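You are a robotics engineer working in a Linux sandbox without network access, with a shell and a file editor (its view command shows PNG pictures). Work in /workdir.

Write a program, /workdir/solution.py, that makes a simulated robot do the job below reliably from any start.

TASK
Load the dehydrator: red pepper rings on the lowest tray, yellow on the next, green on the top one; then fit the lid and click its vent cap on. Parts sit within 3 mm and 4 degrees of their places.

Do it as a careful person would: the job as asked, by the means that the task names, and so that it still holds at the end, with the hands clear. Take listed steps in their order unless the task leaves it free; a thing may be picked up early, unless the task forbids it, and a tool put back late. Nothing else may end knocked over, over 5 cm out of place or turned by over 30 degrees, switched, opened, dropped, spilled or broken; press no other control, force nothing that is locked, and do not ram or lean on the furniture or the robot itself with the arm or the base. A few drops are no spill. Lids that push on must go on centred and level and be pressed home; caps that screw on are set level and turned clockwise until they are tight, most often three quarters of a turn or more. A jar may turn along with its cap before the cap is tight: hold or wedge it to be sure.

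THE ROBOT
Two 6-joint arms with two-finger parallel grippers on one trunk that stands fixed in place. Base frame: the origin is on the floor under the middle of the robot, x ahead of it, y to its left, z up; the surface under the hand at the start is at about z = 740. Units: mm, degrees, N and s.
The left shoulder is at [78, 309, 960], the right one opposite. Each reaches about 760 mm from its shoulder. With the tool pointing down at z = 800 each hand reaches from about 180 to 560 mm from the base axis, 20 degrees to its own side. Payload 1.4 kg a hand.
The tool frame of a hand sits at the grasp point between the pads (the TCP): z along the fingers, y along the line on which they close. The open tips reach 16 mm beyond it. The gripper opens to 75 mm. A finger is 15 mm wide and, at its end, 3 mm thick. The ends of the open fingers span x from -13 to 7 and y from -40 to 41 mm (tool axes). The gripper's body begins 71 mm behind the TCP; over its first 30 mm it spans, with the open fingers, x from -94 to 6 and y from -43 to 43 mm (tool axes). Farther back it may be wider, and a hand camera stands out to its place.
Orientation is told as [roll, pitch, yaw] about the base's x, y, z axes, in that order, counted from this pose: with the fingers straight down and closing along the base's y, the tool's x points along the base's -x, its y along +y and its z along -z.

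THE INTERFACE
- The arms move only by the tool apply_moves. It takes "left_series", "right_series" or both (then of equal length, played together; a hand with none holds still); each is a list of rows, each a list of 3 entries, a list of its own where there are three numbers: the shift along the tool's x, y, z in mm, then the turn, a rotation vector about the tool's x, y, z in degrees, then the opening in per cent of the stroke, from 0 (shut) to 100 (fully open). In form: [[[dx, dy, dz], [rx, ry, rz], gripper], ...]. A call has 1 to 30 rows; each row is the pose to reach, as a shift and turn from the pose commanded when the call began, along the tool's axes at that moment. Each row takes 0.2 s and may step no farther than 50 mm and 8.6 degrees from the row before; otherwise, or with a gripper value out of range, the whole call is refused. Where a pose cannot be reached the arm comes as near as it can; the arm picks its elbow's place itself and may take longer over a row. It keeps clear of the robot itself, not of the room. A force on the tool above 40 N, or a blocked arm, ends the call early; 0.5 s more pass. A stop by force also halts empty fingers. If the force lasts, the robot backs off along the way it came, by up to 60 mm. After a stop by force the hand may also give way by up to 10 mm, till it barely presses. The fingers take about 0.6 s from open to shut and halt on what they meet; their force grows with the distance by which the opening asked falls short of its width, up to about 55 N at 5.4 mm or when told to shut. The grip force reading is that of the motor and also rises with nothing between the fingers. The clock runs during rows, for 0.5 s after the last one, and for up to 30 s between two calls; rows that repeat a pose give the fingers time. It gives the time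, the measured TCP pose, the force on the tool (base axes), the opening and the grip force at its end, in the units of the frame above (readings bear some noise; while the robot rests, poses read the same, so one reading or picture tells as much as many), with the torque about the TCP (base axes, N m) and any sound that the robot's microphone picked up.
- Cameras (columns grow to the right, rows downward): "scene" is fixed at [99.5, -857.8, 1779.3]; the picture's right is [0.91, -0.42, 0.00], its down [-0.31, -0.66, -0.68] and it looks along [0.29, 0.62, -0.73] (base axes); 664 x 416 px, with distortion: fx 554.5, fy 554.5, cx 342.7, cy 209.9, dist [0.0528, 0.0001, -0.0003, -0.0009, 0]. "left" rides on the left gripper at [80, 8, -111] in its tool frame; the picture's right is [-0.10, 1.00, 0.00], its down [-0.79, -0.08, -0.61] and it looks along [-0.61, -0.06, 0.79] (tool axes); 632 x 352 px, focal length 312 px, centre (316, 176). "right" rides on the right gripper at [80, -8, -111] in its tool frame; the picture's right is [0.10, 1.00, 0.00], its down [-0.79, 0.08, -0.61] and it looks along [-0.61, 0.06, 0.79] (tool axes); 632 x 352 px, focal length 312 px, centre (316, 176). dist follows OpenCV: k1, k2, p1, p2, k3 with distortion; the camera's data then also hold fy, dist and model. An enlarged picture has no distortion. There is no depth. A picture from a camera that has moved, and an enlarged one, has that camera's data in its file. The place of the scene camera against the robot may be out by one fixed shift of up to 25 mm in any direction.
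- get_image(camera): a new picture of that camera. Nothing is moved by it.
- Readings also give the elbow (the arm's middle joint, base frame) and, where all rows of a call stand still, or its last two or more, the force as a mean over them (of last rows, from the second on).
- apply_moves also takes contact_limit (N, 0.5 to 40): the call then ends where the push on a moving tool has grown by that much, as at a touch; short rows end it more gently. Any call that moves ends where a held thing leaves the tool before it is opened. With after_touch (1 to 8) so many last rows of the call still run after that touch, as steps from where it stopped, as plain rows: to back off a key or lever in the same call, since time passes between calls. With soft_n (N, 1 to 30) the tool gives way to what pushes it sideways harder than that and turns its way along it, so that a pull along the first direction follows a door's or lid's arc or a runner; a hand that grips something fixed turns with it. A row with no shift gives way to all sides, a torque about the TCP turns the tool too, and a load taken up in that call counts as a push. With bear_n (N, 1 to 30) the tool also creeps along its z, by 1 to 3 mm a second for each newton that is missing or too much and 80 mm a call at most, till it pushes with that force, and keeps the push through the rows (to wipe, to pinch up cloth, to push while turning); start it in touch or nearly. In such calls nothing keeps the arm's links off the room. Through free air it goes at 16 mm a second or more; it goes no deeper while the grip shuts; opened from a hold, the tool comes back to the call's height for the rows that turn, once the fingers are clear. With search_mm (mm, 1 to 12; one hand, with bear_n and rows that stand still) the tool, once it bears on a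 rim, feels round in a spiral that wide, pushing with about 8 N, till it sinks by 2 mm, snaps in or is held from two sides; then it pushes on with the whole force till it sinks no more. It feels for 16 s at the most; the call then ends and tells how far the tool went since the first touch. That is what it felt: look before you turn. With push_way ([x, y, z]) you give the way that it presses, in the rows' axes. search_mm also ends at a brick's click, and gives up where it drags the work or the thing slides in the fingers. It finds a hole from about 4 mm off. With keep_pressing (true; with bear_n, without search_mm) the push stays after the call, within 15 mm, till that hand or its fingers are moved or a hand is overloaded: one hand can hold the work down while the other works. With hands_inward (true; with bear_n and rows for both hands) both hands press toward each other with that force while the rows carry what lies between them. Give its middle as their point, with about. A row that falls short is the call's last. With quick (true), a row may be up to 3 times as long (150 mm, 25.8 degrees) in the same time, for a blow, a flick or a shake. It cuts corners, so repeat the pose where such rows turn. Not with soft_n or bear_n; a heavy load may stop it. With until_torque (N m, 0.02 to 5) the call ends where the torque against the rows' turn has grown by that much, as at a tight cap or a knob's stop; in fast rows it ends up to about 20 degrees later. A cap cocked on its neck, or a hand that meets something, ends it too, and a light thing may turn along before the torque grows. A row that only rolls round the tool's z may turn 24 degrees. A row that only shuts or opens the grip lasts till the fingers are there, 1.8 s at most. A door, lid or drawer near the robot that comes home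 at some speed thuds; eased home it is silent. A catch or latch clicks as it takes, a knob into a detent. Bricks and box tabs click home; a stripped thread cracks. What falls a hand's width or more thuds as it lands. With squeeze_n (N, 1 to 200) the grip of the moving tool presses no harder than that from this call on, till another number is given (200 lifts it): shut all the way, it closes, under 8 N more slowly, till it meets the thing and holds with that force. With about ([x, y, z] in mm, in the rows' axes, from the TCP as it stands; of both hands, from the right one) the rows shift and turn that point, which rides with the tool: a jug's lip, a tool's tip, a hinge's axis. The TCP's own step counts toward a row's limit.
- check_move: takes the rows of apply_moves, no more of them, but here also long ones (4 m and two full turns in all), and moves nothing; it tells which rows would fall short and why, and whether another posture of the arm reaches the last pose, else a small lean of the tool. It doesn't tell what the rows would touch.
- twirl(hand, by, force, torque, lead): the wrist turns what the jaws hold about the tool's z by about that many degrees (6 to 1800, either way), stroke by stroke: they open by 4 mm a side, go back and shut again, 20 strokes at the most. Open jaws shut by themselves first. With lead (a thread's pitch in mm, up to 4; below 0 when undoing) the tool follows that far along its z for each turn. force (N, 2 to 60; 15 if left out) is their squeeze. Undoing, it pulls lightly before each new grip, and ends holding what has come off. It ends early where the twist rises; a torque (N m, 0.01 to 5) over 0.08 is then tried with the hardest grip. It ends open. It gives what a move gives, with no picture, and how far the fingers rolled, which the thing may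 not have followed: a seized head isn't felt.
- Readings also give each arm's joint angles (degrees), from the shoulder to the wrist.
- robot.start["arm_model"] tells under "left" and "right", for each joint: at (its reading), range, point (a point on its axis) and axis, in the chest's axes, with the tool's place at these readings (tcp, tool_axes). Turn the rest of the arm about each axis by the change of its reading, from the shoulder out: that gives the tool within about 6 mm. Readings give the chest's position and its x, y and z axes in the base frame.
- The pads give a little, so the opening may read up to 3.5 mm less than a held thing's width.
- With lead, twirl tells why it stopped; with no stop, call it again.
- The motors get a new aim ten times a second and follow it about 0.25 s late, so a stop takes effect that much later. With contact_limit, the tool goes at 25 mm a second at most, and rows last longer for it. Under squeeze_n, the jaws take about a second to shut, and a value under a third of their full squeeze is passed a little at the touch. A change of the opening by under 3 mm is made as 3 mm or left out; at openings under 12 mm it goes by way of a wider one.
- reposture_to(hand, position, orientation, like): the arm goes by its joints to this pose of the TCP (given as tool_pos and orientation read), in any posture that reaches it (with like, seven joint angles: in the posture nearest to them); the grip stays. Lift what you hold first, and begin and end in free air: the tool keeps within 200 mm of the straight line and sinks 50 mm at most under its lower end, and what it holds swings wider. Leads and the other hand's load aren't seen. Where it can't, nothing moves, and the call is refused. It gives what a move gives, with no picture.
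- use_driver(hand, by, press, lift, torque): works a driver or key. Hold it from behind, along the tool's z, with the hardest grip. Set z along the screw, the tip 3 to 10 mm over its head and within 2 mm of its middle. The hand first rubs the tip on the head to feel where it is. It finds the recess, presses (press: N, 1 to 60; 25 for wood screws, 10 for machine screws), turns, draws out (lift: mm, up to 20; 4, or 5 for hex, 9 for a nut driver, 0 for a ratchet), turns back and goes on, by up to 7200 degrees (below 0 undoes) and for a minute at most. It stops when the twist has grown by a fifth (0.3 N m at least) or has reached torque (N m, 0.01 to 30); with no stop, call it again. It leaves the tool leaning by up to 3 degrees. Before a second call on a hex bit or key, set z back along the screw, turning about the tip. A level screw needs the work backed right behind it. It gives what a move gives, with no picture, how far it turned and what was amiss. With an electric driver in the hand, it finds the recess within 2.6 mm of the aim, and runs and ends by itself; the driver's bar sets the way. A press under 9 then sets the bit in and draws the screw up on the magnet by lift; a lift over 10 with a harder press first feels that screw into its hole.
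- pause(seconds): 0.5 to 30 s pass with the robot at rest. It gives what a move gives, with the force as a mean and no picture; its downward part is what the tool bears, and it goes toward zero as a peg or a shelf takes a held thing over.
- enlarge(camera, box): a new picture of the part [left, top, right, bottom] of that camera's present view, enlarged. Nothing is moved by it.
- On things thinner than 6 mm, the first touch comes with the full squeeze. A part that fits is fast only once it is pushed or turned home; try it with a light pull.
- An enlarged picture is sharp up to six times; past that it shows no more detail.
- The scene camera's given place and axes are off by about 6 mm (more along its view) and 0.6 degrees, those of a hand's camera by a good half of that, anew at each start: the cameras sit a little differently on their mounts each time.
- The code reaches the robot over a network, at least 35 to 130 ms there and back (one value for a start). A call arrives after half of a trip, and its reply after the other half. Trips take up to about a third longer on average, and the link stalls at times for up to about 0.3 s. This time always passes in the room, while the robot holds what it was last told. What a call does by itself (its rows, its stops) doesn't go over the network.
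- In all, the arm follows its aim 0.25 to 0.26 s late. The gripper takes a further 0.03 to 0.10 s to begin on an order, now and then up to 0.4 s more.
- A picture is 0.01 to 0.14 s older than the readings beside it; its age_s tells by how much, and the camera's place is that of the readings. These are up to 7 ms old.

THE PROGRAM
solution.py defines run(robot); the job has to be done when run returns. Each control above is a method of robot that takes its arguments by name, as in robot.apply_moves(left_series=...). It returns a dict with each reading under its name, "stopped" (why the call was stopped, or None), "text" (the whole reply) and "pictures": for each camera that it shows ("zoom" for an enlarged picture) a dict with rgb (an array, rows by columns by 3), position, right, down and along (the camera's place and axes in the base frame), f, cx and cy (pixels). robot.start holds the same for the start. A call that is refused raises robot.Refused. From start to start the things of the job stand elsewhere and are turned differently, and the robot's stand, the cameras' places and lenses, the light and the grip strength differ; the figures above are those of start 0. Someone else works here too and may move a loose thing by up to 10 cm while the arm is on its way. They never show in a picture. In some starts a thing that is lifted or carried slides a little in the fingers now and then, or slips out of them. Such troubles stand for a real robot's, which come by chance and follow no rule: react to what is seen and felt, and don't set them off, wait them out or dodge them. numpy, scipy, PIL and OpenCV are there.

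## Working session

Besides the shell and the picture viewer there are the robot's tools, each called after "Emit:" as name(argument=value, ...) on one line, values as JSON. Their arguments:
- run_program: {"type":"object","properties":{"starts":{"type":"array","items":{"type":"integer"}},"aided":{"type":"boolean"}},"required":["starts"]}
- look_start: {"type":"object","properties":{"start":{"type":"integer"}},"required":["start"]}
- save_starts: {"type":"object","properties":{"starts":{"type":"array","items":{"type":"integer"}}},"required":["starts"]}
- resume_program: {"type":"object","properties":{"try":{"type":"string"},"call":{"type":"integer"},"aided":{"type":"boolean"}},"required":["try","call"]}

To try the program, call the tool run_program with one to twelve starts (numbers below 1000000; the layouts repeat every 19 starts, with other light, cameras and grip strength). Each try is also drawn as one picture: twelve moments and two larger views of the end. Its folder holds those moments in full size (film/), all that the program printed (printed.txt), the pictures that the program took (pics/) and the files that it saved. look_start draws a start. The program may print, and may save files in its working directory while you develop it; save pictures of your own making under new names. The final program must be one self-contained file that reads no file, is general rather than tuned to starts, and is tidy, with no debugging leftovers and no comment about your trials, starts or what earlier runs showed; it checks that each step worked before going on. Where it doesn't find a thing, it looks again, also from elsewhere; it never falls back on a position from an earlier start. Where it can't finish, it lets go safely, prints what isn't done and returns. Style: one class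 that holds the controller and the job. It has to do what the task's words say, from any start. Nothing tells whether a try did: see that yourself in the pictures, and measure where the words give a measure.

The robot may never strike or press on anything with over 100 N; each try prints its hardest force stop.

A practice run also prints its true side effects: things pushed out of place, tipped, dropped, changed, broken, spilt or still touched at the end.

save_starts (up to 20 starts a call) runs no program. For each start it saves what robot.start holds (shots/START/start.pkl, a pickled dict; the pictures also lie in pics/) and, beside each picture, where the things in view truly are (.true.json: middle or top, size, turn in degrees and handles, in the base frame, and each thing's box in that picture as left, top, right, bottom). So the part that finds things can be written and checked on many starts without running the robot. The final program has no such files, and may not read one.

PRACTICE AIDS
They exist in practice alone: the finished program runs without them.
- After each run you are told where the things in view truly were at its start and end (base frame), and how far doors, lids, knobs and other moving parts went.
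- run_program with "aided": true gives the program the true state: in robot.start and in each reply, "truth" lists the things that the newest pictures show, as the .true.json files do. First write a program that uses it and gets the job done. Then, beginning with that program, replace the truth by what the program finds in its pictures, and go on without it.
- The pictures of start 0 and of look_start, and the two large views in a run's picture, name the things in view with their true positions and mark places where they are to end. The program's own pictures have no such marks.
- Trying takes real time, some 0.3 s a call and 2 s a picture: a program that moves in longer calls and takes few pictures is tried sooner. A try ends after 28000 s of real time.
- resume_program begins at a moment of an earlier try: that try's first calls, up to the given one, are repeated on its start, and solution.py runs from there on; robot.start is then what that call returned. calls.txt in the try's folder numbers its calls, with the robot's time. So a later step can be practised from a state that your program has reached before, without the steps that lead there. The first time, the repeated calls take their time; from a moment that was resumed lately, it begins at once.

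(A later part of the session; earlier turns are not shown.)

```bash
cd /workdir && cat src/d_move.py src/e_0plan.py src/e_cal.py src/e_cal2.py
```

```text
    # ---------------------------------------------------------------- moving the soft arms

    def read(self, reply):
        for arm in self.arms:
            if arm.name + '_tool_pos' in reply:
                rot = Rotation.from_euler('xyz', reply[arm.name + '_orientation'], degrees=True).as_matrix() @ DOWN
                arm.q = self.inverse(arm, reply[arm.name + '_tool_pos'] + arm.shift, rot)
                arm.opening = reply[arm.name + '_opening']

    @staticmethod
    def stretch(q):
        """How far the arm reaches out, as a share of its usual reach."""
        return (SHOULDER_OUT + UPPER_ARM * np.sin(q[1]) + FOREARM * np.sin(q[1] + q[2])) / 400

    def bias(self, errors, q):
        """By how much the joints truly stand off their readings."""
        return errors[:6] + (0, errors[12] * (self.stretch(q) - 1), 0, errors[13] * np.sin(q[1:4].sum()), errors[14] * np.sin(q[4]), 0)

    def angles(self, arm):
        return arm.q + self.bias(arm.errors, arm.q) - BACKLASH * arm.slack

    def pose(self, arm):
        return self.forward(arm, self.angles(arm))

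    @staticmethod
    def reachable(arm, q):
        """Whether true joint angles leave the commands room to lead them."""
        reading, room = q - arm.errors[:6], np.array([2, 3, 7, 3, 2, 3]) * DEG
        return ((reading > JOINT_LOW + room) & (reading < JOINT_HIGH - room)).all(-1)

    def relax(self, arm):
        """Makes the present place the commanded one, which is unknown after a call that ended early."""
        pos, rot = self.forward(arm, arm.q)
        arm.command = arm.q
        orientation = Rotation.from_matrix(rot @ DOWN).as_euler('xyz', degrees=True)
        self.read(self.robot.reposture_to(hand=arm.name, position=(pos - arm.shift).tolist(), orientation=orientation.tolist()))

    def send(self, arm, commands, **options):
        """Plays commanded joint angles as rows; tells whether all of them ran."""
        commands = np.clip(commands, JOINT_LOW, JOINT_HIGH)
        while len(commands):
            (pos, rot), (to_pos, to_rot) = self.forward(arm, arm.command), self.forward(arm, commands[:30])
            turns = self.vector(rot.T @ to_rot) / DEG
            count = np.cumprod(np.linalg.norm(turns, axis=1) < 90).sum()
            rows = [[shift.tolist(), turn.tolist(), 100 * arm.grip / STROKE]
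                    for shift, turn in zip((to_pos - pos) @ rot, turns[:count])]
            reply = self.robot.apply_moves(**{arm.name + '_series': rows}, **options)
            self.read(reply)
            arm.command, commands = commands[count - 1], commands[count:]
            if reply['stopped'] or 'as far as the arm can' in reply['text']:
                self.relax(arm)
                return False
        return True

    def rows_between(self, arm, start, end, pace=1.0):
        pos, rot = self.forward(arm, np.linspace(start, end, 9))
        longest = np.linalg.norm(np.diff(pos, axis=0), axis=1).max()
        widest = np.linalg.norm(self.vector(np.swapaxes(rot[:-1], 1, 2) @ rot[1:]), axis=1).max()
        count = int(np.ceil(8 * max(longest / 45, widest / (7 * DEG), 1e-3) / pace))
        return list(np.linspace(start, end, count + 1)[1:])

    def load(self, q):
        """Factors on the friction bands: the shoulder's grows as the arm reaches out."""
        return np.array([1, self.stretch(q), 1, 1, 1, 1])

    def follow(self, arm, path, pace=1.0, learning=0.4):
        """Moves through true joint angles and tells whether the arm got through.

        Each command leads its joint by what friction holds it back. The last bit is crept, so that the
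        joints' play ends on a known side, and then the commands return to the middle of the friction band."""
        reading, command, slack, commands = arm.q, arm.command, arm.slack, []
        for goal in path:
            goal = goal - self.bias(arm.errors, goal - arm.errors[:6])
            change = goal - (reading - BACKLASH * slack)
            way = np.sign(change) * (abs(change) > 0.04 * DEG)
            trail = np.select([way > 0, way < 0], arm.band, arm.band.mean(0))
            start, start_slack, slack = reading, slack, np.where(way != 0, way, slack)
            reading = np.where(way != 0, goal + BACKLASH * way, reading)
            taut, end = start - 0.8 * trail * self.load(start), reading - trail * self.load(reading)
            short = end - np.clip(end - taut, -CREEP, CREEP)
            commands += self.rows_between(arm, command, taut) + self.rows_between(arm, taut, short, pace)
            command = short
        parked = reading - arm.band.mean(0) * self.load(reading)
        done = self.send(arm, commands + [*np.linspace(short, end, 4), end, end] + self.rows_between(arm, end, parked))
        arm.slack = np.clip(start_slack + (arm.q - start) / BACKLASH, -1, 1)
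        if done and reading[2] > 22 * DEG:
            change = learning * np.clip(arm.q - reading, -0.7 * DEG, 0.7 * DEG) / self.load(reading) * [way > 0, way < 0]
            arm.band = np.clip(arm.band + change, FRICTION_BAND - 0.8 * DEG, FRICTION_BAND + 0.8 * DEG)
        return done

    def settle(self, arm, pos, rot, weights, about=0 * UP, tries=5):
        """Corrects the tool's pose, by those joints that promise most, till its miss is under 1.

        The miss is the shift of the tool's point `about` and the turn, times the six weights.
        Returns the number of moves that this took."""
        for moves_made in range(tries):
            q = self.angles(arm)
            at, axes = self.forward(arm, q + np.vstack([np.zeros(6), 1e-4 * np.eye(6)]))
            misses = np.c_[pos - at + (rot - axes) @ about, self.vector(rot @ np.swapaxes(axes, 1, 2))] * weights
            miss, moves = misses[0], (misses[0] - misses[1:]).T / 1e-4
            least, best = miss @ miss, None
            if least < 1:
                return moves_made
            for chosen in itertools.product((0, 1), repeat=6):
                part = moves * chosen
                step = np.linalg.solve(part.T @ part + 100 * np.eye(6), part.T @ miss)
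                expected = ((miss - part @ step) ** 2).sum() + ((part * JERK) ** 2).sum()
                if expected < least and abs(step).max() > 0.04 * DEG:
                    least, best = expected, step
            if best is None or not self.follow(arm, [q + best], pace=0.3, learning=0.7):
                return moves_made
        return tries

    def move_to(self, arm, pos, rot, **options):
        return self.follow(arm, [self.inverse(arm, pos, rot, LEAST_BEND - 5 * DEG)], pace=0.35, **options)

    def rise(self, arm, height=HOVER):
        pos, rot = self.pose(arm)
        return self.move_to(arm, pos + height * UP, rot)

    def set_grip(self, arm, opening, **options):
        arm.grip = float(np.clip(opening, 0, STROKE))
        self.send(arm, [arm.command] * 3, **options)

    # ---------------------------------------------------------------- keeping clear

    @staticmethod
    def hand_balls(arm, opening):
        """Balls (x, y, z, radius) in the tool's frame that cover the hand, with room for its errors."""
        balls = [(88, arm.axis[1] / 38, -124, 21), (60, 0, -120, 21), (30, 0, -110, 22), (-44, 0, -130, 40), (-60, 0, -175, 48)]
        balls += itertools.product(np.linspace(-98, 0, 6), np.linspace(-40, 40, 5), [-78], [17])
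        for z in (16, 11, 5, -2, -10, -20, -32, -44, -56):
            back, thick = (np.interp(-z, (-16, 10, 35, 68), sizes) for sizes in ((-6, -22, -48, -94), (3, 6, 15, 25)))
            widths = np.outer((-1, 1), (opening / 2, opening / 2 + thick)).ravel()
            balls += itertools.product(np.linspace(back, 6, 2 + int((6 - back) / 12)), widths, [z], [(16 - z) / 14])
        return np.array(balls, float)

    @staticmethod
    def held_balls(held):
        angle = np.linspace(0, 2 * np.pi, 36, endpoint=False)
        edge = np.c_[np.cos(angle), np.sin(angle), 0 * angle] * RADIUS[held.kind] - HEIGHT[held.kind] * UP
        return np.c_[held.pos + edge @ held.rot.T, 0 * angle]

    def clearance(self, pos, rot, balls, skip=()):
        """For each tool pose, the least distance of the balls from the table, the robot's platform and the things."""
        points = pos[:, None] + balls[:, :3] @ np.swapaxes(rot, 1, 2)
        least = np.minimum(points[..., 2] - TABLE_Z, np.maximum(points[..., 0] - PLATFORM_X, points[..., 2] - PLATFORM_Z))
        low, high = points.min((0, 1)) - 80, points.max((0, 1)) + 80
        for thing in self.things:
            if any(thing is other for other in skip) or self.gap(np.clip(thing.pos, low, high), thing.pos) > RADIUS[thing.kind]:
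                continue
            local = (points - thing.pos) @ thing.rot
            radius = np.hypot(local[..., 0], local[..., 1])
            for inner, outer, top in SOLIDS.get(thing.kind, [(0, RADIUS[thing.kind], 0)]):
                aside, above = np.maximum(inner - radius, radius - outer), local[..., 2] - top
                least = np.minimum(least, np.where((aside > 0) & (above > 0), np.hypot(aside, above), np.maximum(aside, above)))
        if self.board is not None:
            edges = self.board - np.roll(self.board, 1, axis=0)
            outward = edges[:, ::-1] * (1, -1) / np.linalg.norm(edges, axis=1, keepdims=True)
            aside = (points[..., :2] @ outward.T - (self.board * outward).sum(1)).max(-1)
            least = np.minimum(least, np.where(balls[:, 3] > 10, np.maximum(aside, points[..., 2] - BOARD_Z), np.inf))
        if self.stack:
            least = np.minimum(least, self.card_distance(points))
        return (least - balls[:, 3]).min(1)

    def card_distance(self, points):
        """The instruction card leans back behind the base."""
        before = 0.92 * (self.card_foot - points[..., 0]) + 0.39 * (points[..., 2] - TABLE_Z)
        return np.maximum(before, abs(points[..., 1] - self.base.pos[1]) - CARD_HALF_WIDTH)

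    def raised(self, arm, q, height):
        """The pose lifted to at least that height, and drawn in if the reach requires it."""
        pos, rot = self.forward(arm, q)
        return self.inverse(arm, np.r_[pos[:2], max(pos[2], height)], rot, LEAST_BEND)

    def travel(self, arm, goal):
        """Goes to true joint angles over everything on the way, no higher than it must."""
        start, balls = self.angles(arm), self.hand_balls(arm, max(arm.grip, arm.opening))
        if arm.held:
            balls = np.vstack([balls, self.held_balls(arm.held)])
        pos, rot = self.forward(arm, np.array([start, goal]))
        wanted, best = min(22, self.clearance(pos, rot, balls).min() - 4), None
        for height in np.arange(pos[:, 2].min(), 1060, 15):
            lifted = [self.raised(arm, q, height) for q in (start, goal)]
            room = self.clearance(*self.forward(arm, np.linspace(*lifted, 40)), balls)
            score = min(room.min() - wanted, 0) + min(room[8:-8].min() - 22, 0) / 4
            if best is None or score > best[0] + 1:
                best = score, lifted
            if score == 0:
                break
        path = [q for q, end in zip(best[1], (start, goal)) if abs(q - end).max() > 0.3 * DEG]
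        return self.follow(arm, path + [goal], pace=0.7 if arm.held else 1.0)

    def viewpoint(self, arm, target, distance, turn=0, tilt=0, side=0):
        """Safe joint angles for a picture of the target, as near as may be to the view asked for (in degrees)."""
        more, farther = np.array(list(itertools.product(np.arange(-20, 52, 4), (0, -40, 40, -80, 80, 140, 200)))).T
        rot = self.tool_axes(self.heading(target - arm.axis) + turn * DEG, (tilt + more) * DEG) @ self.turn(0, side * DEG)
        sight = arm.camera.axes @ (0, -0.233, 0.972)
        pos = target - np.einsum('nij,nj->ni', rot, arm.camera.mount + np.outer(distance + farther, sight))
        q = self.inverse(arm, pos, rot)
        good = self.reachable(arm, q) & (pos[:, 2] > 860) & (pos[:, 0] > 230)
        good &= self.clearance(pos, rot, self.hand_balls(arm, STROKE)) > 35
        return q[np.argmin(np.where(good, abs(more) + abs(farther) / 8, np.inf))] if good.any() else None

    def park(self, arm):
        side = np.sign(arm.axis[1])
        self.travel(arm, self.inverse(arm, arm.axis + (260, 150 * side, 960), self.tool_axes(0.5 * side, 0.0)))

    def use(self, arm):
        """Gets the other arm out of the way if it isn't."""
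        other = self.right if arm is self.left else self.left
        if abs(self.pose(other)[0][1]) < 400:
            self.park(other)

    def look_at(self, arm, target, distance, *angles):
        q = self.viewpoint(arm, target, distance, *angles)
        if q is None:
            return None
        self.use(arm)
        self.travel(arm, q)
        return self.look(arm)

    # ---------------------------------------------------------------- calibration

    def find_fingertips(self, views):
        """Pixels of the open fingers' front corners, from pictures with different backgrounds."""
        view, tips = views[0], []
        brightest = np.sort([v.grey for v in views], axis=0)[-2:].mean(0)
        for side, part in zip((-1, 1), self.gripper_parts(STROKE, 0.0)[1::3]):
            tip = self.project(view, view.tcp + view.tool @ (FINGERTIP * (1, side, 1)))
            shape = np.ones((4 * 37, 4 * 41), 'f4')
            corners = self.project(view, view.tcp + part @ view.tool.T) - tip + (20.5, 12.5)
            cv2.fillConvexPoly(shape, cv2.convexHull(np.round(4 * corners - 0.5).astype('i4')), 0)
            left, top = np.round(tip - (60, 52)).astype(int)
            region = brightest[top:top + 117, left:left + 121]
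            region = np.minimum(region, np.percentile(region, 3) + 60)
            score = cv2.matchTemplate(cv2.resize(region, None, fx=4, fy=4), shape, cv2.TM_CCOEFF_NORMED)
            row, column, best = next(self.peaks(score, 1, 1))
            if best < 0.8:
                return None
            tips.append((left + 20 + column / 4, top + 12 + row / 4))
        return np.array(tips)

    def adjust(self, arm):
        """Fits the arm's errors to its sights of the base and of its fingertips; returns the worst miss.

        The right arm is also shifted so that it sees the base where the left one does."""
        def misses(errors):
            views = [self.place_camera(view, errors) for view in arm.sights]
            places = np.array([view.pos + view.rot @ view.target for view in views])
            middle = np.r_[places[:, :2].mean(0), TABLE_Z + HEIGHT['base']]
            leans = np.array([view.rot[:2] @ view.normal for view in views])
            tips = views[0].tcp + (FINGERTIP * [(1, -1, 1), (1, 1, 1)]) @ views[0].tool.T
            tips = np.zeros(4) if arm.tips is None else (self.project(views[0], tips) - arm.tips).ravel()
            shift = arm.shift + (self.base.pos - middle) * (arm is self.right)
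            return np.r_[(places - middle).ravel(), leans.ravel() / (0.2 * DEG), tips / 0.4, errors / ERROR_SPREAD, shift / 5]

        result = least_squares(misses, arm.errors, x_scale=ERROR_SPREAD)
        shift = 5 * result.fun[-3:] * (1, 1, 0)
        arm.errors, arm.axis, arm.shift = result.x, arm.axis - arm.shift + shift, shift
        for view in arm.sights:
            self.place_camera(view)
        return abs(result.fun[:3 * len(arm.sights)]).max()

    def search_base(self):
        for patch in sorted(PATCHES[:9], key=lambda patch: self.gap(patch, self.left.axis + (420, 0, 0))):
            view = self.look_at(self.left, patch + 50 * UP, 380)
            base = view and self.find_base(view, patch + 50 * UP, 220)
            if base:
                return base
        raise Trouble('the base was not found')

    def calibrate(self, arm):
        """Looks at the base from many sides to learn where the hand and its camera truly are."""
        views, target = [], self.base.pos
        for aim in CALIBRATION_VIEWS[arm.name]:
            view = self.look_at(arm, target, *aim)
            base = view and self.find_base(view, target, 150)
            if base:
                view.target, view.normal = (base.pos - view.pos) @ view.rot, base.rot[:, 2] @ view.rot
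                views.append(view)
        if len(views) < 5:
            return False
        rim = self.outlines['base'][:120, :3] * 0.985
        colour = np.vstack([self.sample(view.rgb, self.project(view, view.pos + view.rot @ view.target + rim)) for view in views])
        colour = colour[(colour.max(1) < 245) & (colour.min(1) > 60)].mean(0)
        arm.white = (arm.white * colour.mean() / colour).astype('f4')
        arm.sights, arm.tips = views, self.find_fingertips(views)
        worst = self.adjust(arm)
        if arm is self.left:
            self.base.pos, self.base.rot = np.mean([view.pos + view.rot @ view.target for view in views], 0), np.eye(3)
        return worst < 6
```

```bash
cd /workdir && cat src/f_track.py src/g_grip.py src/h_stack.py
```

```text
    # ---------------------------------------------------------------- keeping track of things

    def inside_board(self, point):
        """How far inside the cutting board's outline the point is (below 0: outside)."""
        return -1e3 if self.board is None else cv2.pointPolygonTest(self.board, (float(point[0]), float(point[1])), True)

    def floor(self, point):
        return BOARD_Z if self.inside_board(point) > 0 else TABLE_Z

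    def floor_map(self, views, images, centre, half):
        """A plan of what the images show on a level, each place taken from the nearest views."""
        total = count = 0
        for view, image in zip(views, images):
            plan, seen, cells = self.plan_view(self.hiding(view, self.stack), image, centre, half, 4)
            weight = seen * (400 / np.linalg.norm(cells - view.pos, axis=2)) ** 6
            total, count = total + weight * plan, count + weight
        return total / (count + 1e-6), cells

    def find_board_and_card(self, views):
        """The outline of the largest patch of light wood, and where the table's brown ends behind the base."""
        tints = [self.tints(view) for view in views]
        wood, cells = self.floor_map(views, [tint.board * (1 - tint.pepper) for tint in tints], np.array([450, 0, BOARD_Z]), 450)
        _, patches, sizes, _ = cv2.connectedComponentsWithStats(cv2.morphologyEx((wood > 0.5).astype('u1'), cv2.MORPH_OPEN, np.ones((5, 5))))
        if len(sizes) > 1 and sizes[1:, 4].max() > 1000:
            self.board = cv2.boxPoints(cv2.minAreaRect(cells[patches == 1 + sizes[1:, 4].argmax(), :2].astype('f4')))
        grey, cells = self.floor_map(views, [tint.grey for tint in tints], self.base.pos + (230, 0, -HEIGHT['base']), 112)
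        self.card_foot = cells[0, (np.median(grey, axis=0) > 0.5).argmax(), 0] - 5

    def hiding(self, view, things):
        """A copy of the view in which what these things cover counts as not in sight."""
        free, circle = view.free.copy(), self.turn(2, np.arange(0, 360, 12) * DEG)[:, :, 0]
        for thing in things:
            edges = np.vstack([(RADIUS[thing.kind] + 1) * circle - depth * UP for depth in (0, HEIGHT[thing.kind])])
            corners = np.clip(self.project(view, thing.pos + edges @ thing.rot.T), -9999, 9999)
            cv2.fillConvexPoly(free, cv2.convexHull(corners.astype('i4')), 0)
        return Record(**{**vars(view), 'free': free})

    def loose(self, *kinds):
        return [thing for thing in self.things if thing.kind in kinds and not thing.placed]

    def forget(self, thing):
        self.things = [other for other in self.things if other is not thing]

    def note(self, view, centre, half, kinds=LOOSE, nearest_wins=False):
        """Brings the list of loose things up to date with a picture; returns those that it shows."""
        shown = []
        for found in self.discover(self.hiding(view, self.stack), np.r_[centre[:2], (TABLE_Z + BOARD_Z) / 2], half, kinds):
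            found.placed, found.range = False, np.linalg.norm(found.pos - view.pos) ** 2 / (view.pos - found.pos)[2] / found.shown
            alike = COLOURS if found.kind in COLOURS else ('tray', 'lid') if found.kind != 'cap' else ('cap',)
            known = min(self.loose(*alike), key=lambda thing: self.gap(thing.pos, found.pos), default=None)
            if known is None or self.gap(known.pos, found.pos) > 1.4 * RADIUS[found.kind]:
                known = found
                self.things.append(found)
            elif found.kind == 'lid' != known.kind or nearest_wins and found.range > known.range:
                continue
            vars(known).update(vars(found))
            shown.append(known)
        return shown

    def nearer_arm(self, point):
        return self.left if point[1] > 100 else self.right

    def survey(self):
        """Looks over the whole table for the board and the loose things."""
        views = [self.look_at(self.nearer_arm(patch), patch, 360) for patch in PATCHES[::-1]]
        self.find_board_and_card([view for view in views if view])
        for view, patch in zip(views, PATCHES[::-1]):
            if view:
                self.note(view, patch, 250, nearest_wins=True)
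        for kind in LOOSE:
            self.search(kind, COUNT[kind], self.base.pos)

    def search(self, kind, count, near):
        """Looks from ever new sides, nearest places first, till so many loose things of the kind are known."""
        patches = sorted(PATCHES, key=lambda patch: self.gap(patch, near))
        for turn, patch in itertools.product((30, -30), patches):
            if len(self.loose(kind)) >= count:
                break
            view = self.look_at(self.nearer_arm(patch), patch, 330, turn)
            if view:
                self.note(view, patch, 250)
        return len(self.loose(kind)) >= count

    def inspect(self, arm, thing):
        """Looks closely at a loose thing and its neighbours; forgets it if it is no longer there."""
        for turn, distance in ((0, 150), (25, 260)):
            view = self.look_at(arm, thing.pos, distance + 2 * RADIUS[thing.kind], turn)
            if view and any(thing is other for other in self.note(view, thing.pos, 140)):
                return True
        self.forget(thing)
        return False

    # ---------------------------------------------------------------- choosing grips

    def grips(self, kind):
        """Tool poses in a thing's own frame, by heading and tilt."""
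        heading, tilt = np.meshgrid(np.arange(0, 2 * np.pi - 0.01, GRIPS[kind].step), TILTS, indexing='ij')
        back = -9 * np.sin(tilt)
        height = -GRIPS[kind].depth + 16 * np.cos(tilt) + 6 * abs(np.sin(tilt))
        return np.stack([back * np.cos(heading), back * np.sin(heading), height], -1), self.tool_axes(heading, tilt)

    def pose_costs(self, arm, pos, rot, opening, skip, least_room=1.5):
        """How awkward tool poses are, for the arm and among the things; infinite where they are impossible."""
        q = self.inverse(arm, pos, rot)
        cost = (0.015 * abs(q[..., 5]) + 0.03 * abs(q[..., 4]) + 0.1 * np.maximum(40 * DEG - q[..., 2], 0)) / DEG
        cost += (np.arccos(np.clip(-rot[..., 2, 2], -1, 1)) / (25 * DEG)) ** 2
        good = self.reachable(arm, q) & (q[..., 2] > LEAST_BEND) & self.reachable(arm, self.inverse(arm, pos + 15 * UP, rot))
        if good.any():
            room = self.clearance(pos[good] + 4 * UP, rot[good], self.hand_balls(arm, opening), skip)
            cost[good] += np.where(room > least_room, 0.6 * np.maximum(7 - room, 0), np.inf)
        return np.where(good, cost, np.inf)

    def grip_costs(self, arm, thing, at=None):
        """The cost of each grip for taking the thing, or for setting it down at a pose."""
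        (pos, rot), pose = self.grips(thing.kind), at or thing
        opening = WIDTH[thing.kind] + 10 if at else GRIPS[thing.kind].opening
        skip = [thing] if at or RADIUS[thing.kind] < 50 else []
        cost = self.pose_costs(arm, pose.pos + pos @ pose.rot.T, pose.rot @ rot, opening, skip)
        if thing.kind in COLOURS:
            cost += np.resize([0, 1.2, 1.6, 1.2, 1.6, 1.2], len(cost))[:, None]
        return cost

    def best_grip(self, arm, thing, target=None):
        """The cheapest grip that also lets the hand set the thing down at the target, as (cost, pos, rot)."""
        cost = self.grip_costs(arm, thing)
        if target:
            alike = round(SYMMETRY[thing.kind] / GRIPS[thing.kind].step)
            placing = self.grip_costs(arm, thing, target) + np.where(TILTS > GRIPS[thing.kind].most_tilt + DEG, np.inf, 0)
            cost += np.resize(placing.reshape(-1, alike, len(TILTS)).min(0), cost.shape)
        best = np.unravel_index(cost.argmin(), cost.shape)
        pos, rot = self.grips(thing.kind)
        return Record(cost=cost[best], pos=pos[best], rot=rot[best])

    def handiest(self, arm, target):
        """The target, turned as the held thing's shape allows and the arm likes best; None if it is out of reach."""
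        turned = target.rot @ self.turn(2, np.arange(0, 2 * np.pi - 0.01, SYMMETRY[target.kind]))
        rot = turned @ arm.held.rot.T
        cost = self.pose_costs(arm, target.pos - rot @ arm.held.pos, rot, arm.opening + 4, [], -2.0)
        return Record(kind=target.kind, pos=target.pos, rot=turned[cost.argmin()]) if cost.min() < np.inf else None

    def free_spots(self, kind, near, ignore=None):
        """Flat and clear places on the table that the left arm reaches well, the best first."""
        radius, spots = RADIUS[kind], []
        others = [other for other in self.things if other is not ignore]
        for spot in np.array(list(itertools.product(range(260, 540, 15), range(-210, 720, 15))), float):
            room = min(self.gap(spot, other.pos) - RADIUS[other.kind] - radius - 50 * (other is self.base) for other in others)
            inside, reach = self.inside_board(spot), self.gap(spot, self.left.axis)
            if room > 12 and 300 < reach < 560 and spot[0] > 200 + radius and not -radius - 28 < inside < 22 + radius / 5:
                cost = abs(reach - 430) / 60 + self.gap(spot, near) / 200 + max(40 - room, 0) / 10 + max(330 - spot[0], 0) / 30
                spots.append((cost, np.r_[spot, self.floor(spot) + HEIGHT[kind]]))
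        return [Record(kind=kind, pos=spot, rot=self.turn(2, self.heading(spot - self.left.axis)))
                for _, spot in sorted(spots, key=lambda spot: spot[0])]

    def cost_there(self, arm, thing, there):
        """The cost of taking the thing if it lay at another pose."""
        things, self.things = self.things, [there if other is thing else other for other in self.things]
        cost, self.things = self.best_grip(arm, there).cost, things
        return cost

    def plan_relay(self, arm, thing):
        """A grip, and a spot on the table from which the left arm takes the thing with ease."""
        taking, (pos, rot), tried, plans = self.grip_costs(arm, thing), self.grips(thing.kind), [], []
        for there in self.free_spots(thing.kind, thing.pos, thing) if taking.min() < np.inf else ():
            if self.gap(there.pos, arm.axis) > 620 or any(self.gap(there.pos, other) < 40 for other in tried):
                continue
            tried.append(there.pos)
            cost = taking + self.grip_costs(arm, thing, there).min(0)
            best = np.unravel_index(cost.argmin(), cost.shape)
            total = cost[best] + self.cost_there(self.left, thing, there)
            if total < np.inf:
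                plans.append(Record(arm=arm, cost=total, pos=pos[best], rot=rot[best], target=there))
            if len(tried) > 25 or len(plans) > 3:
                break
        return min(plans, key=lambda plan: plan.cost, default=None)

    def can_slide(self, thing, shift):
        """Whether the thing can slide so far without meeting another, the board's edge or the card."""
        way = thing.pos + np.linspace(0.2, 1, 9)[:, None] * shift
        room = min(self.gap(way, other.pos).min() - RADIUS[other.kind] for other in self.things if other is not thing)
        if self.floor(thing.pos) == TABLE_Z:
            room = min(room, *(-self.inside_board(point) for point in way))
        return room > RADIUS[thing.kind] + 8 and way[-1, 0] < max(thing.pos[0], self.card_foot - RADIUS[thing.kind] - 10)

    def plan_drag(self, arm, thing):
        """A stroke of one fingertip that draws the thing to where a hand can take it."""
        (out, depth), plans = DRAGS[thing.kind], []
        finger, turn, tilt = np.array(list(itertools.product((0, -1, 1), np.arange(-45, 46, 7.5) * DEG, TILTS[2:]))).T
        rot = self.tool_axes(self.heading(thing.pos - arm.axis) + turn, tilt)
        tip = np.einsum('nij,nj->ni', rot, np.c_[0 * finger, finger * (FINGERTIP[1] + 1.5), 0 * finger + FINGERTIP[2]])
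        tip -= np.outer(FINGERTIP[0] * np.sin(tilt) - depth, UP)
        for way in self.turn(2, np.arange(60, 301, 15) * DEG)[:, :, 0]:
            start = out * way - tip
            for length in (50, 80, 120, 160):
                if not self.can_slide(thing, length * way):
                    break
                there = Record(kind=thing.kind, pos=thing.pos + length * way, rot=thing.rot)
                cost = np.full(len(finger), min(self.cost_there(other, thing, there) for other in self.arms) + length / 40)
                for opening, share in itertools.product((0, STROKE), (0, 0.5, 1)):
                    chosen = (cost < np.inf) & ((finger != 0) == (opening > 0))
                    skip = [thing] if share or thing.kind in COLOURS else []
                    if chosen.any():
                        at = thing.pos + start[chosen] + share * length * way
                        cost[chosen] += self.pose_costs(arm, at, rot[chosen], opening, skip) / 3 + (opening > 0)
                best = cost.argmin()
                if cost[best] < np.inf:
                    plans.append(Record(arm=arm, cost=cost[best], start=start[best], rot=rot[best], shift=length * way,
                                        opening=STROKE * abs(finger[best])))
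        return min(plans, key=lambda plan: plan.cost, default=None)

    # ---------------------------------------------------------------- the dehydrator

    def refit(self, view, thing, reach=6, spread=(4, 4 * DEG), turns=(0.0,)):
        """Corrects the pose of a thing from the picture; tells whether it is there."""
        found = self.locate(view, thing, reach, spread, turns)
        if found.match < 0.85 * LEAST_MATCH[thing.kind] or found.shown < 0.15:
            return False
        thing.pos, thing.rot, thing.match = found.pos, found.rot, found.match
        if thing.kind == 'tray':
            self.turn_to_spokes(view, thing)
        return True

    def is_on_top(self, thing):
        top = self.stack[-1]
        return thing is not top and self.gap(thing.pos, top.pos) < 100 and thing.pos[2] > top.pos[2] - 22

    def shift_stack(self, shift):
        for thing in [thing for thing in self.things if thing.placed or self.is_on_top(thing)]:
            thing.pos = thing.pos + shift

    def refit_stack(self, view):
        """Moves the idea of the dehydrator to where this picture shows its top; returns that shift."""
        top = Record(**vars(self.stack[-1]))
        covers = [thing for thing in self.things if thing.kind in COLOURS and self.is_on_top(thing)]
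        if not self.refit(self.hiding(view, covers + [self.carried(view.arm)] if view.arm.held else covers), top):
            return None
        shift = top.pos - self.stack[-1].pos
        self.shift_stack(shift)
        return shift

    def turn_base(self):
        """Finds the base's turn by its label: first with both hands, then with the left one facing it."""
        def sight(arm, front, aside):
            label = self.base.pos + self.turn(2, front) @ (RADIUS['base'] - 25, 0, -20)
            turn = np.clip(self.wrap(front + np.pi - self.heading(label - arm.axis)) / DEG, -60, 60)
            view, top = self.look_at(arm, label, 260, turn + aside, 30), Record(**vars(self.stack[-1]))
            if view:
                self.refit(view, top)
            return view and (view, self.base.pos + top.pos - self.stack[-1].pos)

        sights = [sight(arm, self.heading(arm.axis - self.base.pos), 0) for arm in self.arms[::-1]]
        front = self.front_of_base(filter(None, sights))
        sights = [sight(self.left, front, aside) for aside in (-15, 15)]
        closer = self.front_of_base(filter(None, sights))
        self.base.rot = self.turn(2, closer if abs(self.wrap(closer - front)) < 6 * DEG else front)

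    def find_stack(self):
        """Looks at the dehydrator from above, and follows it if it was moved; returns the picture."""
        for distance, turn in ((250, 0), (360, 0), (360, 30)):
            top = self.stack[-1]
            view = self.look_at(self.left, top.pos - (12, 0, 10), distance, turn, -4)
            if view and self.refit_stack(view) is not None:
                return view
            for middle in self.circle_votes(view, top.kind, top.pos, 130, 0.2) if view else ():
                moved = Record(kind=top.kind, pos=middle, rot=top.rot)
                if self.refit(view, moved) and abs(moved.pos[2] - top.pos[2]) < 8:
                    self.shift_stack(moved.pos - top.pos)
                    self.turn_base()
                    return self.find_stack()
        raise Trouble('the dehydrator was not found again')

    def place_on_top(self, kind):
        return Record(kind=kind, pos=self.stack[-1].pos + RISE[kind] * UP, rot=self.base.rot)

    def ring_places(self, colour):
        middle = self.stack[-1].pos + (HEIGHT[colour] - GRID_DEPTH) * UP
        spokes = (self.base.rot @ self.turn(2, np.arange(45, 360, 90) * DEG))[:, :, 0]
        return [Record(kind=colour, pos=middle + RING_PLACE * spoke, rot=self.base.rot) for spoke in spokes]

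    def in_place(self, ring, place):
        """Measures a ring of the top tray in an enlarged picture, and tells whether it lies well enough."""
        ring.pos, ring.rot = np.r_[ring.pos[:2], place.pos[2]], self.level(ring.rot)
        seen = self.refit(self.look(self.left, ring.pos, 34), ring, 3, (0.02, 0.02 * DEG), np.arange(-6, 7, 3) * DEG)
        turn = self.wrap(self.heading((place.rot.T @ ring.rot)[:, 0]), SYMMETRY[ring.kind])
        return seen and max(self.gap(ring.pos, place.pos) / 1.9, abs(turn) / (2.3 * DEG)) < (1.25 if ring.placed else 1)

    def check_rings(self, colour):
        """Looks which rings lie on the top tray, and returns the places that still lack theirs."""
        view = self.find_stack()
        known = [thing for thing in self.things if thing.kind in COLOURS and self.is_on_top(thing)]
        rings = [ring for ring in known if self.refit(view, ring, 4, (0.2, 0.5 * DEG), np.arange(-8, 9, 4) * DEG) and ring.match > 0.55]
        for ring in self.discover(view, self.stack[-1].pos - GRID_DEPTH * UP, 90, COLOURS):
            if self.is_on_top(ring) and all(self.gap(ring.pos, other.pos) > 20 for other in rings):
                rings.append(Record(**vars(ring), placed=False, range=0.0))
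        self.things = [thing for thing in self.things if not any(thing is ring for ring in known)] + rings
        places = self.ring_places(colour)
        for ring in rings:
            place = min(places, key=lambda place: self.gap(place.pos, ring.pos))
            ring.placed = ring.kind == colour and self.gap(ring.pos, place.pos) < 6 and self.in_place(ring, place)
        return [place for place in places if not any(ring.placed and self.gap(ring.pos, place.pos) < 5 for ring in rings)]
```

```bash
cd /workdir && cat src/i_hand.py src/j_job.py dev/dbg.py dev/x8.py dev/rep.py
```

```text
    # ---------------------------------------------------------------- taking and putting

    def has_hold(self, arm):
        return abs(arm.opening - WIDTH[arm.held.kind]) < 9

    def carried(self, arm):
        pos, rot = self.pose(arm)
        return Record(kind=arm.held.kind, pos=pos + rot @ arm.held.pos, rot=rot @ arm.held.rot)

    def hold(self, arm, thing):
        pos, rot = self.pose(arm)
        arm.held = Record(kind=thing.kind, pos=(thing.pos - pos) @ rot, rot=rot.T @ thing.rot)

    def refit_held(self, arm, view):
        """Measures how the thing sits in the fingers, in which it may have slid or swung; tells whether it is there."""
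        turns = np.arange(-16, 17, 8) * DEG if RADIUS[arm.held.kind] < 50 else (0.0,)
        best = None
        for swing in np.array([0, 10, -10, 20, -20, 32, -32]) * DEG if self.has_hold(arm) else ():
            thing = self.carried(arm)
            thing.rot = self.matrix(swing * view.tool[:, 1]) @ thing.rot
            if self.refit(view, thing, 6 if swing == 0 else 10, (5, 6 * DEG), turns) and (best is None or thing.match > best.match):
                best = thing
            if best and best.match > 0.52:
                break
        if best:
            self.hold(arm, best)
        return bool(best)

    def take(self, arm, thing, grip):
        """Grips a thing and lifts it; tells whether the hand has it."""
        def above(height):
            return thing.pos + thing.rot @ grip.pos + height * UP, thing.rot @ grip.rot

        rule = GRIPS[thing.kind]
        self.use(arm)
        arm.grip = rule.opening
        self.travel(arm, self.inverse(arm, *above(HOVER), LEAST_BEND))
        for height in (15, 0):
            if not self.refit(self.look(arm), thing) or not self.move_to(arm, *above(height)):
                self.rise(arm)
                return False
        self.settle(arm, *above(0), (0.4, 0.4, 0.7, 15, 15, 15), tries=4)
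        self.set_grip(arm, 0, squeeze_n=rule.squeeze)
        self.hold(arm, thing)
        self.forget(thing)
        self.rise(arm)
        if self.refit_held(arm, self.look(arm)):
            return True
        self.set_aside(arm)
        return False

    def tool_for(self, arm, target, height):
        """The tool pose that holds the thing so high over the target."""
        rot = target.rot @ arm.held.rot.T
        return target.pos + height * UP - rot @ arm.held.pos, rot

    def let_go(self, arm):
        """Opens the fingers and draws them off upward; the thing is loose again."""
        thing, arm.held = self.carried(arm), None
        thing.placed, thing.range = False, 0.0
        self.set_grip(arm, arm.opening + 12)
        self.things.append(thing)
        self.rise(arm)
        return thing

    def carry_to(self, arm, target):
        """Brings the held thing over the target; tells whether it is still held."""
        self.travel(arm, self.inverse(arm, *self.tool_for(arm, target, HOVER), LEAST_BEND))
        return self.refit_held(arm, self.look(arm))

    def set_down(self, arm, spot):
        """Sets the held thing on a spot of the table; tells whether it got there."""
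        spot = self.handiest(arm, spot)
        if spot is None:
            return False
        self.carry_to(arm, spot)
        if self.has_hold(arm):
            self.move_to(arm, *self.tool_for(arm, spot, 8))
            self.move_to(arm, *self.tool_for(arm, spot, -2), learning=0)
        if self.has_hold(arm):
            self.let_go(arm)
        return arm.held is None

    def set_aside(self, arm):
        """Empties the hand: sets down what it holds on a free spot, or looks for what it has lost."""
        kind, here = arm.held.kind, self.pose(arm)[0]
        for spot in self.free_spots(kind, here):
            if not self.has_hold(arm) or self.set_down(arm, spot):
                break
        if arm.held and self.has_hold(arm):
            raise Trouble(f'there is no room to set down the {kind}')
        if arm.held:
            arm.held, here = None, np.r_[self.pose(arm)[0][:2], BOARD_Z]
            self.set_grip(arm, STROKE)
            view = self.look_at(arm, here, 360)
            if view:
                self.note(view, here, 250)

    def lay_ring(self, arm, target):
        """Guides a ring to just over its place by pictures of it and of the tray; tells whether it got there."""
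        for height in (12, 3, 3, 3, 3):
            shift = self.refit_stack(self.look(arm))
            if shift is None or not self.has_hold(arm) or not self.refit_held(arm, self.look(arm, self.carried(arm).pos, 34)):
                return False
            target.pos = target.pos + shift
            pose = self.tool_for(arm, target, height)
            if self.pose(arm)[0][2] > pose[0][2] + 5:
                self.move_to(arm, *pose)
            elif not self.settle(arm, *pose, (1, 1, 0.5, 8, 8, 55), arm.held.pos, 3) and height < 12:
                break
        return self.has_hold(arm)

    def seat(self, arm, target):
        """Lowers a tray or the lid till its foot drops into the rim, trying the likeliest places in turn.

        Where it stays on the rim, it leans toward the right place."""
        places = np.array([(x, y, 0) for x in np.arange(-8, 8.1, 0.5) for y in np.arange(-8, 8.1, 0.5)])
        odds = -0.5 * (self.gap(places, (arm.axis - target.pos) / 700) / 2.2) ** 2
        for _ in range(12):
            there = Record(pos=target.pos + places[odds.argmax()], rot=target.rot)
            pose = self.tool_for(arm, there, ENGAGE[target.kind] + 3.5)
            self.move_to(arm, *pose)
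            self.settle(arm, *pose, (1.5, 1.5, 0.4, 70, 70, 20), arm.held.pos)
            tried = self.carried(arm).pos - target.pos
            self.move_to(arm, *self.tool_for(arm, there, -2), learning=0)
            if not self.refit_held(arm, self.look(arm)):
                return False
            thing = self.carried(arm)
            if thing.pos[2] - target.pos[2] < 2.2 and self.lean(thing.rot) < 1.2 * DEG:
                return True
            odds += np.tanh((places - tried)[:, :2] @ thing.rot[:2, 2] / (2 * DEG)) - 3 * np.exp(-(self.gap(places, tried) / 1.6) ** 2)
            self.rise(arm, 8)
        return False

    def drag(self, thing, plan):
        """Draws a thing over the table with one fingertip."""
        arm, press = plan.arm, 6 * (thing.kind == 'lid') * UP
        self.use(arm)
        arm.grip = plan.opening
        self.travel(arm, self.inverse(arm, thing.pos + plan.start + HOVER * UP, plan.rot, LEAST_BEND))
        if not self.refit(self.look(arm), thing):
            return
        start = thing.pos + plan.start
        self.move_to(arm, start + 12 * UP, plan.rot)
        self.move_to(arm, start - press, plan.rot, learning=0)
        way = np.linspace(start, start + plan.shift * (1 + 12 / np.linalg.norm(plan.shift)), 6)[1:] - press
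        self.follow(arm, list(self.inverse(arm, way, plan.rot, LEAST_BEND - 5 * DEG)), pace=0.2, learning=0)
        thing.pos = thing.pos + plan.shift
        self.move_to(arm, way[-1] - 5 * plan.shift / np.linalg.norm(plan.shift) + HOVER * UP, plan.rot, learning=0)

    # ---------------------------------------------------------------- the job

    def prepare(self):
        """Calibrates both arms and finds all things."""
        for arm in self.arms:
            self.relax(arm)
        self.base = self.search_base()
        self.base.placed = True
        self.things = [self.base]
        for arm in self.arms:
            if not self.calibrate(arm) and not self.calibrate(arm):
                raise Trouble(f'the {arm.name} arm could not be calibrated')
        self.stack, self.card_foot = [self.base], self.base.pos[0] + 170
        self.survey()
        self.turn_base()

    def relay(self, thing):
        """Brings a thing into the left arm's easy reach, or nearer to it; tells whether there was a way."""
        for planner in (self.plan_relay, self.plan_drag)[:1 + (thing.kind in DRAGS)]:
            plan = min(filter(None, (planner(arm, thing) for arm in self.arms)), key=lambda plan: plan.cost, default=None)
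            if plan is None:
                continue
            plan = self.inspect(plan.arm, thing) and planner(plan.arm, thing)
            if plan and planner == self.plan_drag:
                self.drag(thing, plan)
            elif plan and self.take(plan.arm, thing, plan) and not self.set_down(plan.arm, plan.target):
                self.set_aside(plan.arm)
            if plan is not None:
                return True
        return False

    def choose(self, things, targets):
        """The handiest grip by which the left arm can bring one of the things to one of the targets."""
        choices = [Record(thing=thing, target=target, **vars(self.best_grip(self.left, thing, target)))
                   for thing, target in itertools.product(things, targets)]
        return min(choices, key=lambda choice: choice.cost)

    def fetch(self, kind, targets):
        """Takes a thing of the kind into the left hand, relaying it if need be; returns the target for it, or None."""
        for _ in range(8):
            if not self.search(kind, 1, self.base.pos):
                raise Trouble(f'no {NAMES[kind]} was found')
            things = self.loose(kind)
            things = list(filter(self.is_on_top, things)) or things
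            choice = self.choose(things, targets)
            if choice.cost > HANDY and any(self.relay(thing) for thing in sorted(things, key=lambda thing: self.gap(thing.pos, self.left.axis))):
                continue
            if choice.cost == np.inf:
                self.survey()
            elif self.is_on_top(choice.thing) or self.inspect(self.left, choice.thing):
                choice = self.choose([choice.thing], targets)
                if choice.cost < np.inf and (kind in COLOURS or self.rehearse(choice)) and self.take(self.left, choice.thing, choice):
                    return choice.target
        raise Trouble(f'no {NAMES[kind]} could be taken')

    def rehearse(self, choice):
        """Measures the dehydrator from just over the pose in which the hand will fit a part that hides it."""
        arm, target = self.left, choice.target
        arm.held = Record(kind=target.kind, pos=-choice.pos @ choice.rot, rot=choice.rot.T)
        target, arm.grip = self.handiest(arm, target), STROKE
        pose, arm.held = self.tool_for(arm, target, 15), None
        self.travel(arm, self.inverse(arm, pose[0] + HOVER * UP, pose[1], LEAST_BEND))
        if self.refit_stack(self.look(arm)) is not None:
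            self.move_to(arm, *pose)
        shift = self.refit_stack(self.look(arm))
        self.rise(arm)
        choice.target.pos = self.place_on_top(target.kind).pos
        return shift is not None

    def add_part(self, kind):
        """Fits a tray or the lid onto the stack."""
        arm = self.left
        for _ in range(5):
            self.find_stack()
            target = self.handiest(arm, self.fetch(kind, [self.place_on_top(kind)]))
            if not (target and self.carry_to(arm, target) and self.seat(arm, target)):
                self.set_aside(arm)
                continue
            part = self.let_go(arm)
            if self.refit(self.look(arm), part) and abs(part.pos[2] - target.pos[2]) < 2.5 and self.lean(part.rot) < 1.2 * DEG:
                self.shift_stack((part.pos - target.pos) * (1, 1, 0))
                part.placed, part.rot = True, self.level(part.rot)
                self.stack.append(part)
                return
        raise Trouble(f'the {NAMES[kind]} would not go into place')

    def add_rings(self, colour):
        """Lays four rings of the colour on the top tray, and again where one is off its place."""
        arm = self.left
        for _ in range(14):
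            empty = self.check_rings(colour)
            if not empty:
                return
            target = self.handiest(arm, self.fetch(colour, empty))
            if target:
                self.travel(arm, self.inverse(arm, *self.tool_for(arm, target, HOVER), LEAST_BEND))
            if target and self.lay_ring(arm, target):
                self.let_go(arm)
            else:
                self.set_aside(arm)
        raise Trouble(f'the {colour} rings would not go into place')



# ======== development only
import pickle, time, os
from PIL import Image
np.set_printoptions(precision=2, suppress=True, linewidth=200)
LOG = open('log.txt', 'w')
def say(*a): print(*a, file=LOG, flush=True)
def kind_of(t):
    n = t['name']; return ([k for k in COUNT if k in n.split()[-1] or (k in COLOURS and n.startswith(k))] + [''])[0]
class Spy:
    def __init__(s, r, n=0): s.r = r; s.start = r.start; s.Refused = r.Refused; s.n = n; s.pics = 0; s.last = r.start; s.truth = r.start.get('truth'); s.time = 0
    def __getattr__(s, k):
        f = getattr(s.r, k)
        def call(**kw):
            s.n += 1; out = f(**kw); s.last = out; s.time = out.get('time_s', s.time)
            if out.get('truth'): s.truth = out['truth']
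            if out.get('stopped'): say('  !! STOPPED', s.n, k, out['stopped'])
            extra = [l for l in out.get('text', '').split('\n') if l.strip() and not l.startswith(('left', 'right', 'chest', 'time'))]
            if k in ('apply_moves', 'pause') and (ALLTEXT or any(w in out.get('text', '') for w in ('as far as', 'sound', 'heard', 'click', 'thud'))): say('  !! TEXT', s.n, k, extra)
            return out
        return call
class Dbg(DehydratorJob):
    tag = ''
    def __init__(self, robot, state=None):
        if state is None: super().__init__(Spy(robot)); return
        d = pickle.loads(state); vars(self).update(d); self.robot = Spy(robot, d['ncall'])
        self.outlines = {kind: self.outline(kind) for kind in COUNT}
    def checkpoint(self, name):
        keep = [a.sights for a in self.arms]
        for a in self.arms: a.sights = [0] * len(a.sights)
        pickle.dump({**{k: v for k, v in vars(self).items() if k not in ('robot', 'outlines')}, 'ncall': self.robot.n}, open('ck_%s.pkl' % name, 'wb'))
        for a, k in zip(self.arms, keep): a.sights = k
        say('CHECKPOINT', name, 'call', self.robot.n, 'time', self.robot.time)
    def view_of(self, arm, picture):
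        v = super().view_of(arm, picture); r = self.robot; r.pics += 1; v.id = r.pics
        pickle.dump(dict(pic={k: x for k, x in picture.items() if k != 'rgb'}, png=cv2.imencode('.png', picture['rgb'])[1],
                         arm=Record(**{k: x for k, x in vars(arm).items() if k not in ('sights',)}), nsights=len(arm.sights),
                         things=self.things, stack=self.stack, board=self.board,
                         truth=r.last.get('truth'), tag=self.tag, call=r.n), open('v%03d.pkl' % r.pics, 'wb'))
        return v
    def true(self, kind, near):
        c = [t for t in (self.robot.truth or []) if kind_of(t) == kind]
        if not c: return None
        t = min(c, key=lambda t: np.linalg.norm(np.array(t['centre']) + HEIGHT[kind] / 2 * UP - near))
        return Record(pos=np.array(t['centre']) + HEIGHT[kind] / 2 * UP, yaw=t['yaw'], tilt=t['tilt'])
    def show(self, t):
        return '%s %s yaw %.1f lean %.1f' % (t.kind, t.pos.round(1), self.heading(self.level(t.rot)[:, 0]) / DEG, self.lean(t.rot) / DEG)
    def locate(self, view, thing, reach, *a, **k):
        f = super().locate(view, thing, reach, *a, **k); self.last_fit = f; return f
    def refit(self, view, thing, *a, **k):
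        p0 = thing.pos; ok = super().refit(view, thing, *a, **k); f = self.last_fit; t = self.true(thing.kind, thing.pos)
        say('   refit v%d' % view.id, self.show(thing), 'd', (f.pos - p0).round(1), 'm %.2f s %.2f' % (f.match, f.shown), '' if ok else 'FAIL', t and ('| true %s %s %s' % (t.pos, t.yaw, t.tilt)) or '')
        return ok
    def settle(self, arm, pos, rot, *a, **k):
        n = self.robot.n; m = super().settle(arm, pos, rot, *a, **k)
        say('   settle', m, 'moves', (self.pose(arm)[0] - pos).round(1), (self.vector(self.pose(arm)[1] @ rot.T) / DEG).round(1)); return m
    def set_grip(self, arm, opening, **k):
        super().set_grip(arm, opening, **k); say('   grip', self.robot.n, opening, '->', arm.opening, self.robot.last.get(arm.name + '_grip_force'))
    def follow(self, arm, path, pace=1.0, **kw):
        q0 = self.angles(arm); ok = super().follow(arm, path, pace, **kw)
        prev = path[-2] if len(path) > 1 else q0
        if VERBOSE or not ok: say('    mv', self.robot.n, arm.name[0], 'dq', ((path[-1] - prev) / DEG).round(1), 'err', (self.angles(arm) - path[-1]) / DEG, 'xyz', (self.pose(arm)[0] - self.forward(arm, path[-1])[0]).round(1), '' if ok else 'FAIL')
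        return ok
def _trace(name):
    f = getattr(DehydratorJob, name)
    def g(self, *a, **k):
        say('>' + name, self.robot.n, *[self.show(x) if hasattr(x, 'kind') else getattr(x, 'name', x if isinstance(x, str) else 'cost %.1f tilt %.0f' % (x.cost, np.arccos(-x.rot[2, 2]) / DEG) if hasattr(x, 'cost') else '') for x in a])
        self.tag = name; r = f(self, *a, **k)
        if name in ('take', 'inspect', 'seat', 'lay_ring', 'relay', 'set_down', 'in_place') and not r: say('<' + name, 'FAILED')
        if name == 'check_rings': say('<check_rings empty', len(r))
        return r
    setattr(Dbg, name, g)
for _n in 'in_place take inspect seat lay_ring relay drag set_down set_aside check_rings rehearse survey add_part add_rings'.split(): _trace(_n)
VERBOSE = False
ALLTEXT = False
STATE = None
class X(Dbg):
    def main(s):
        s.add_rings('red');s.checkpoint('red')
        for c in COLOURS[1:]:
            s.add_part('tray');s.checkpoint('tray'+c)
            s.add_rings(c);s.checkpoint(c)
def run(robot): X(robot,STATE).main()
def rep(f,*ps):
    f='/workdir/src/'+f;s=open(f).read()
    for a,b in zip(ps[::2],ps[1::2]):
        assert a in s,(f,a);s=s.replace(a,b)
    open(f,'w').write(s)
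def meth(f,name,new):
    import re
    f='/workdir/src/'+f;s=open(f).read()
    m=re.search(r'(    @staticmethod\n)?    def %s\(.*?\n\n(?=    (def |@|# --)|\Z)'%name,s,re.S);assert m,name
    open(f,'w').write(s[:m.start()]+(new.strip('\n')+'\n\n' if new else '')+s[m.end():])
```

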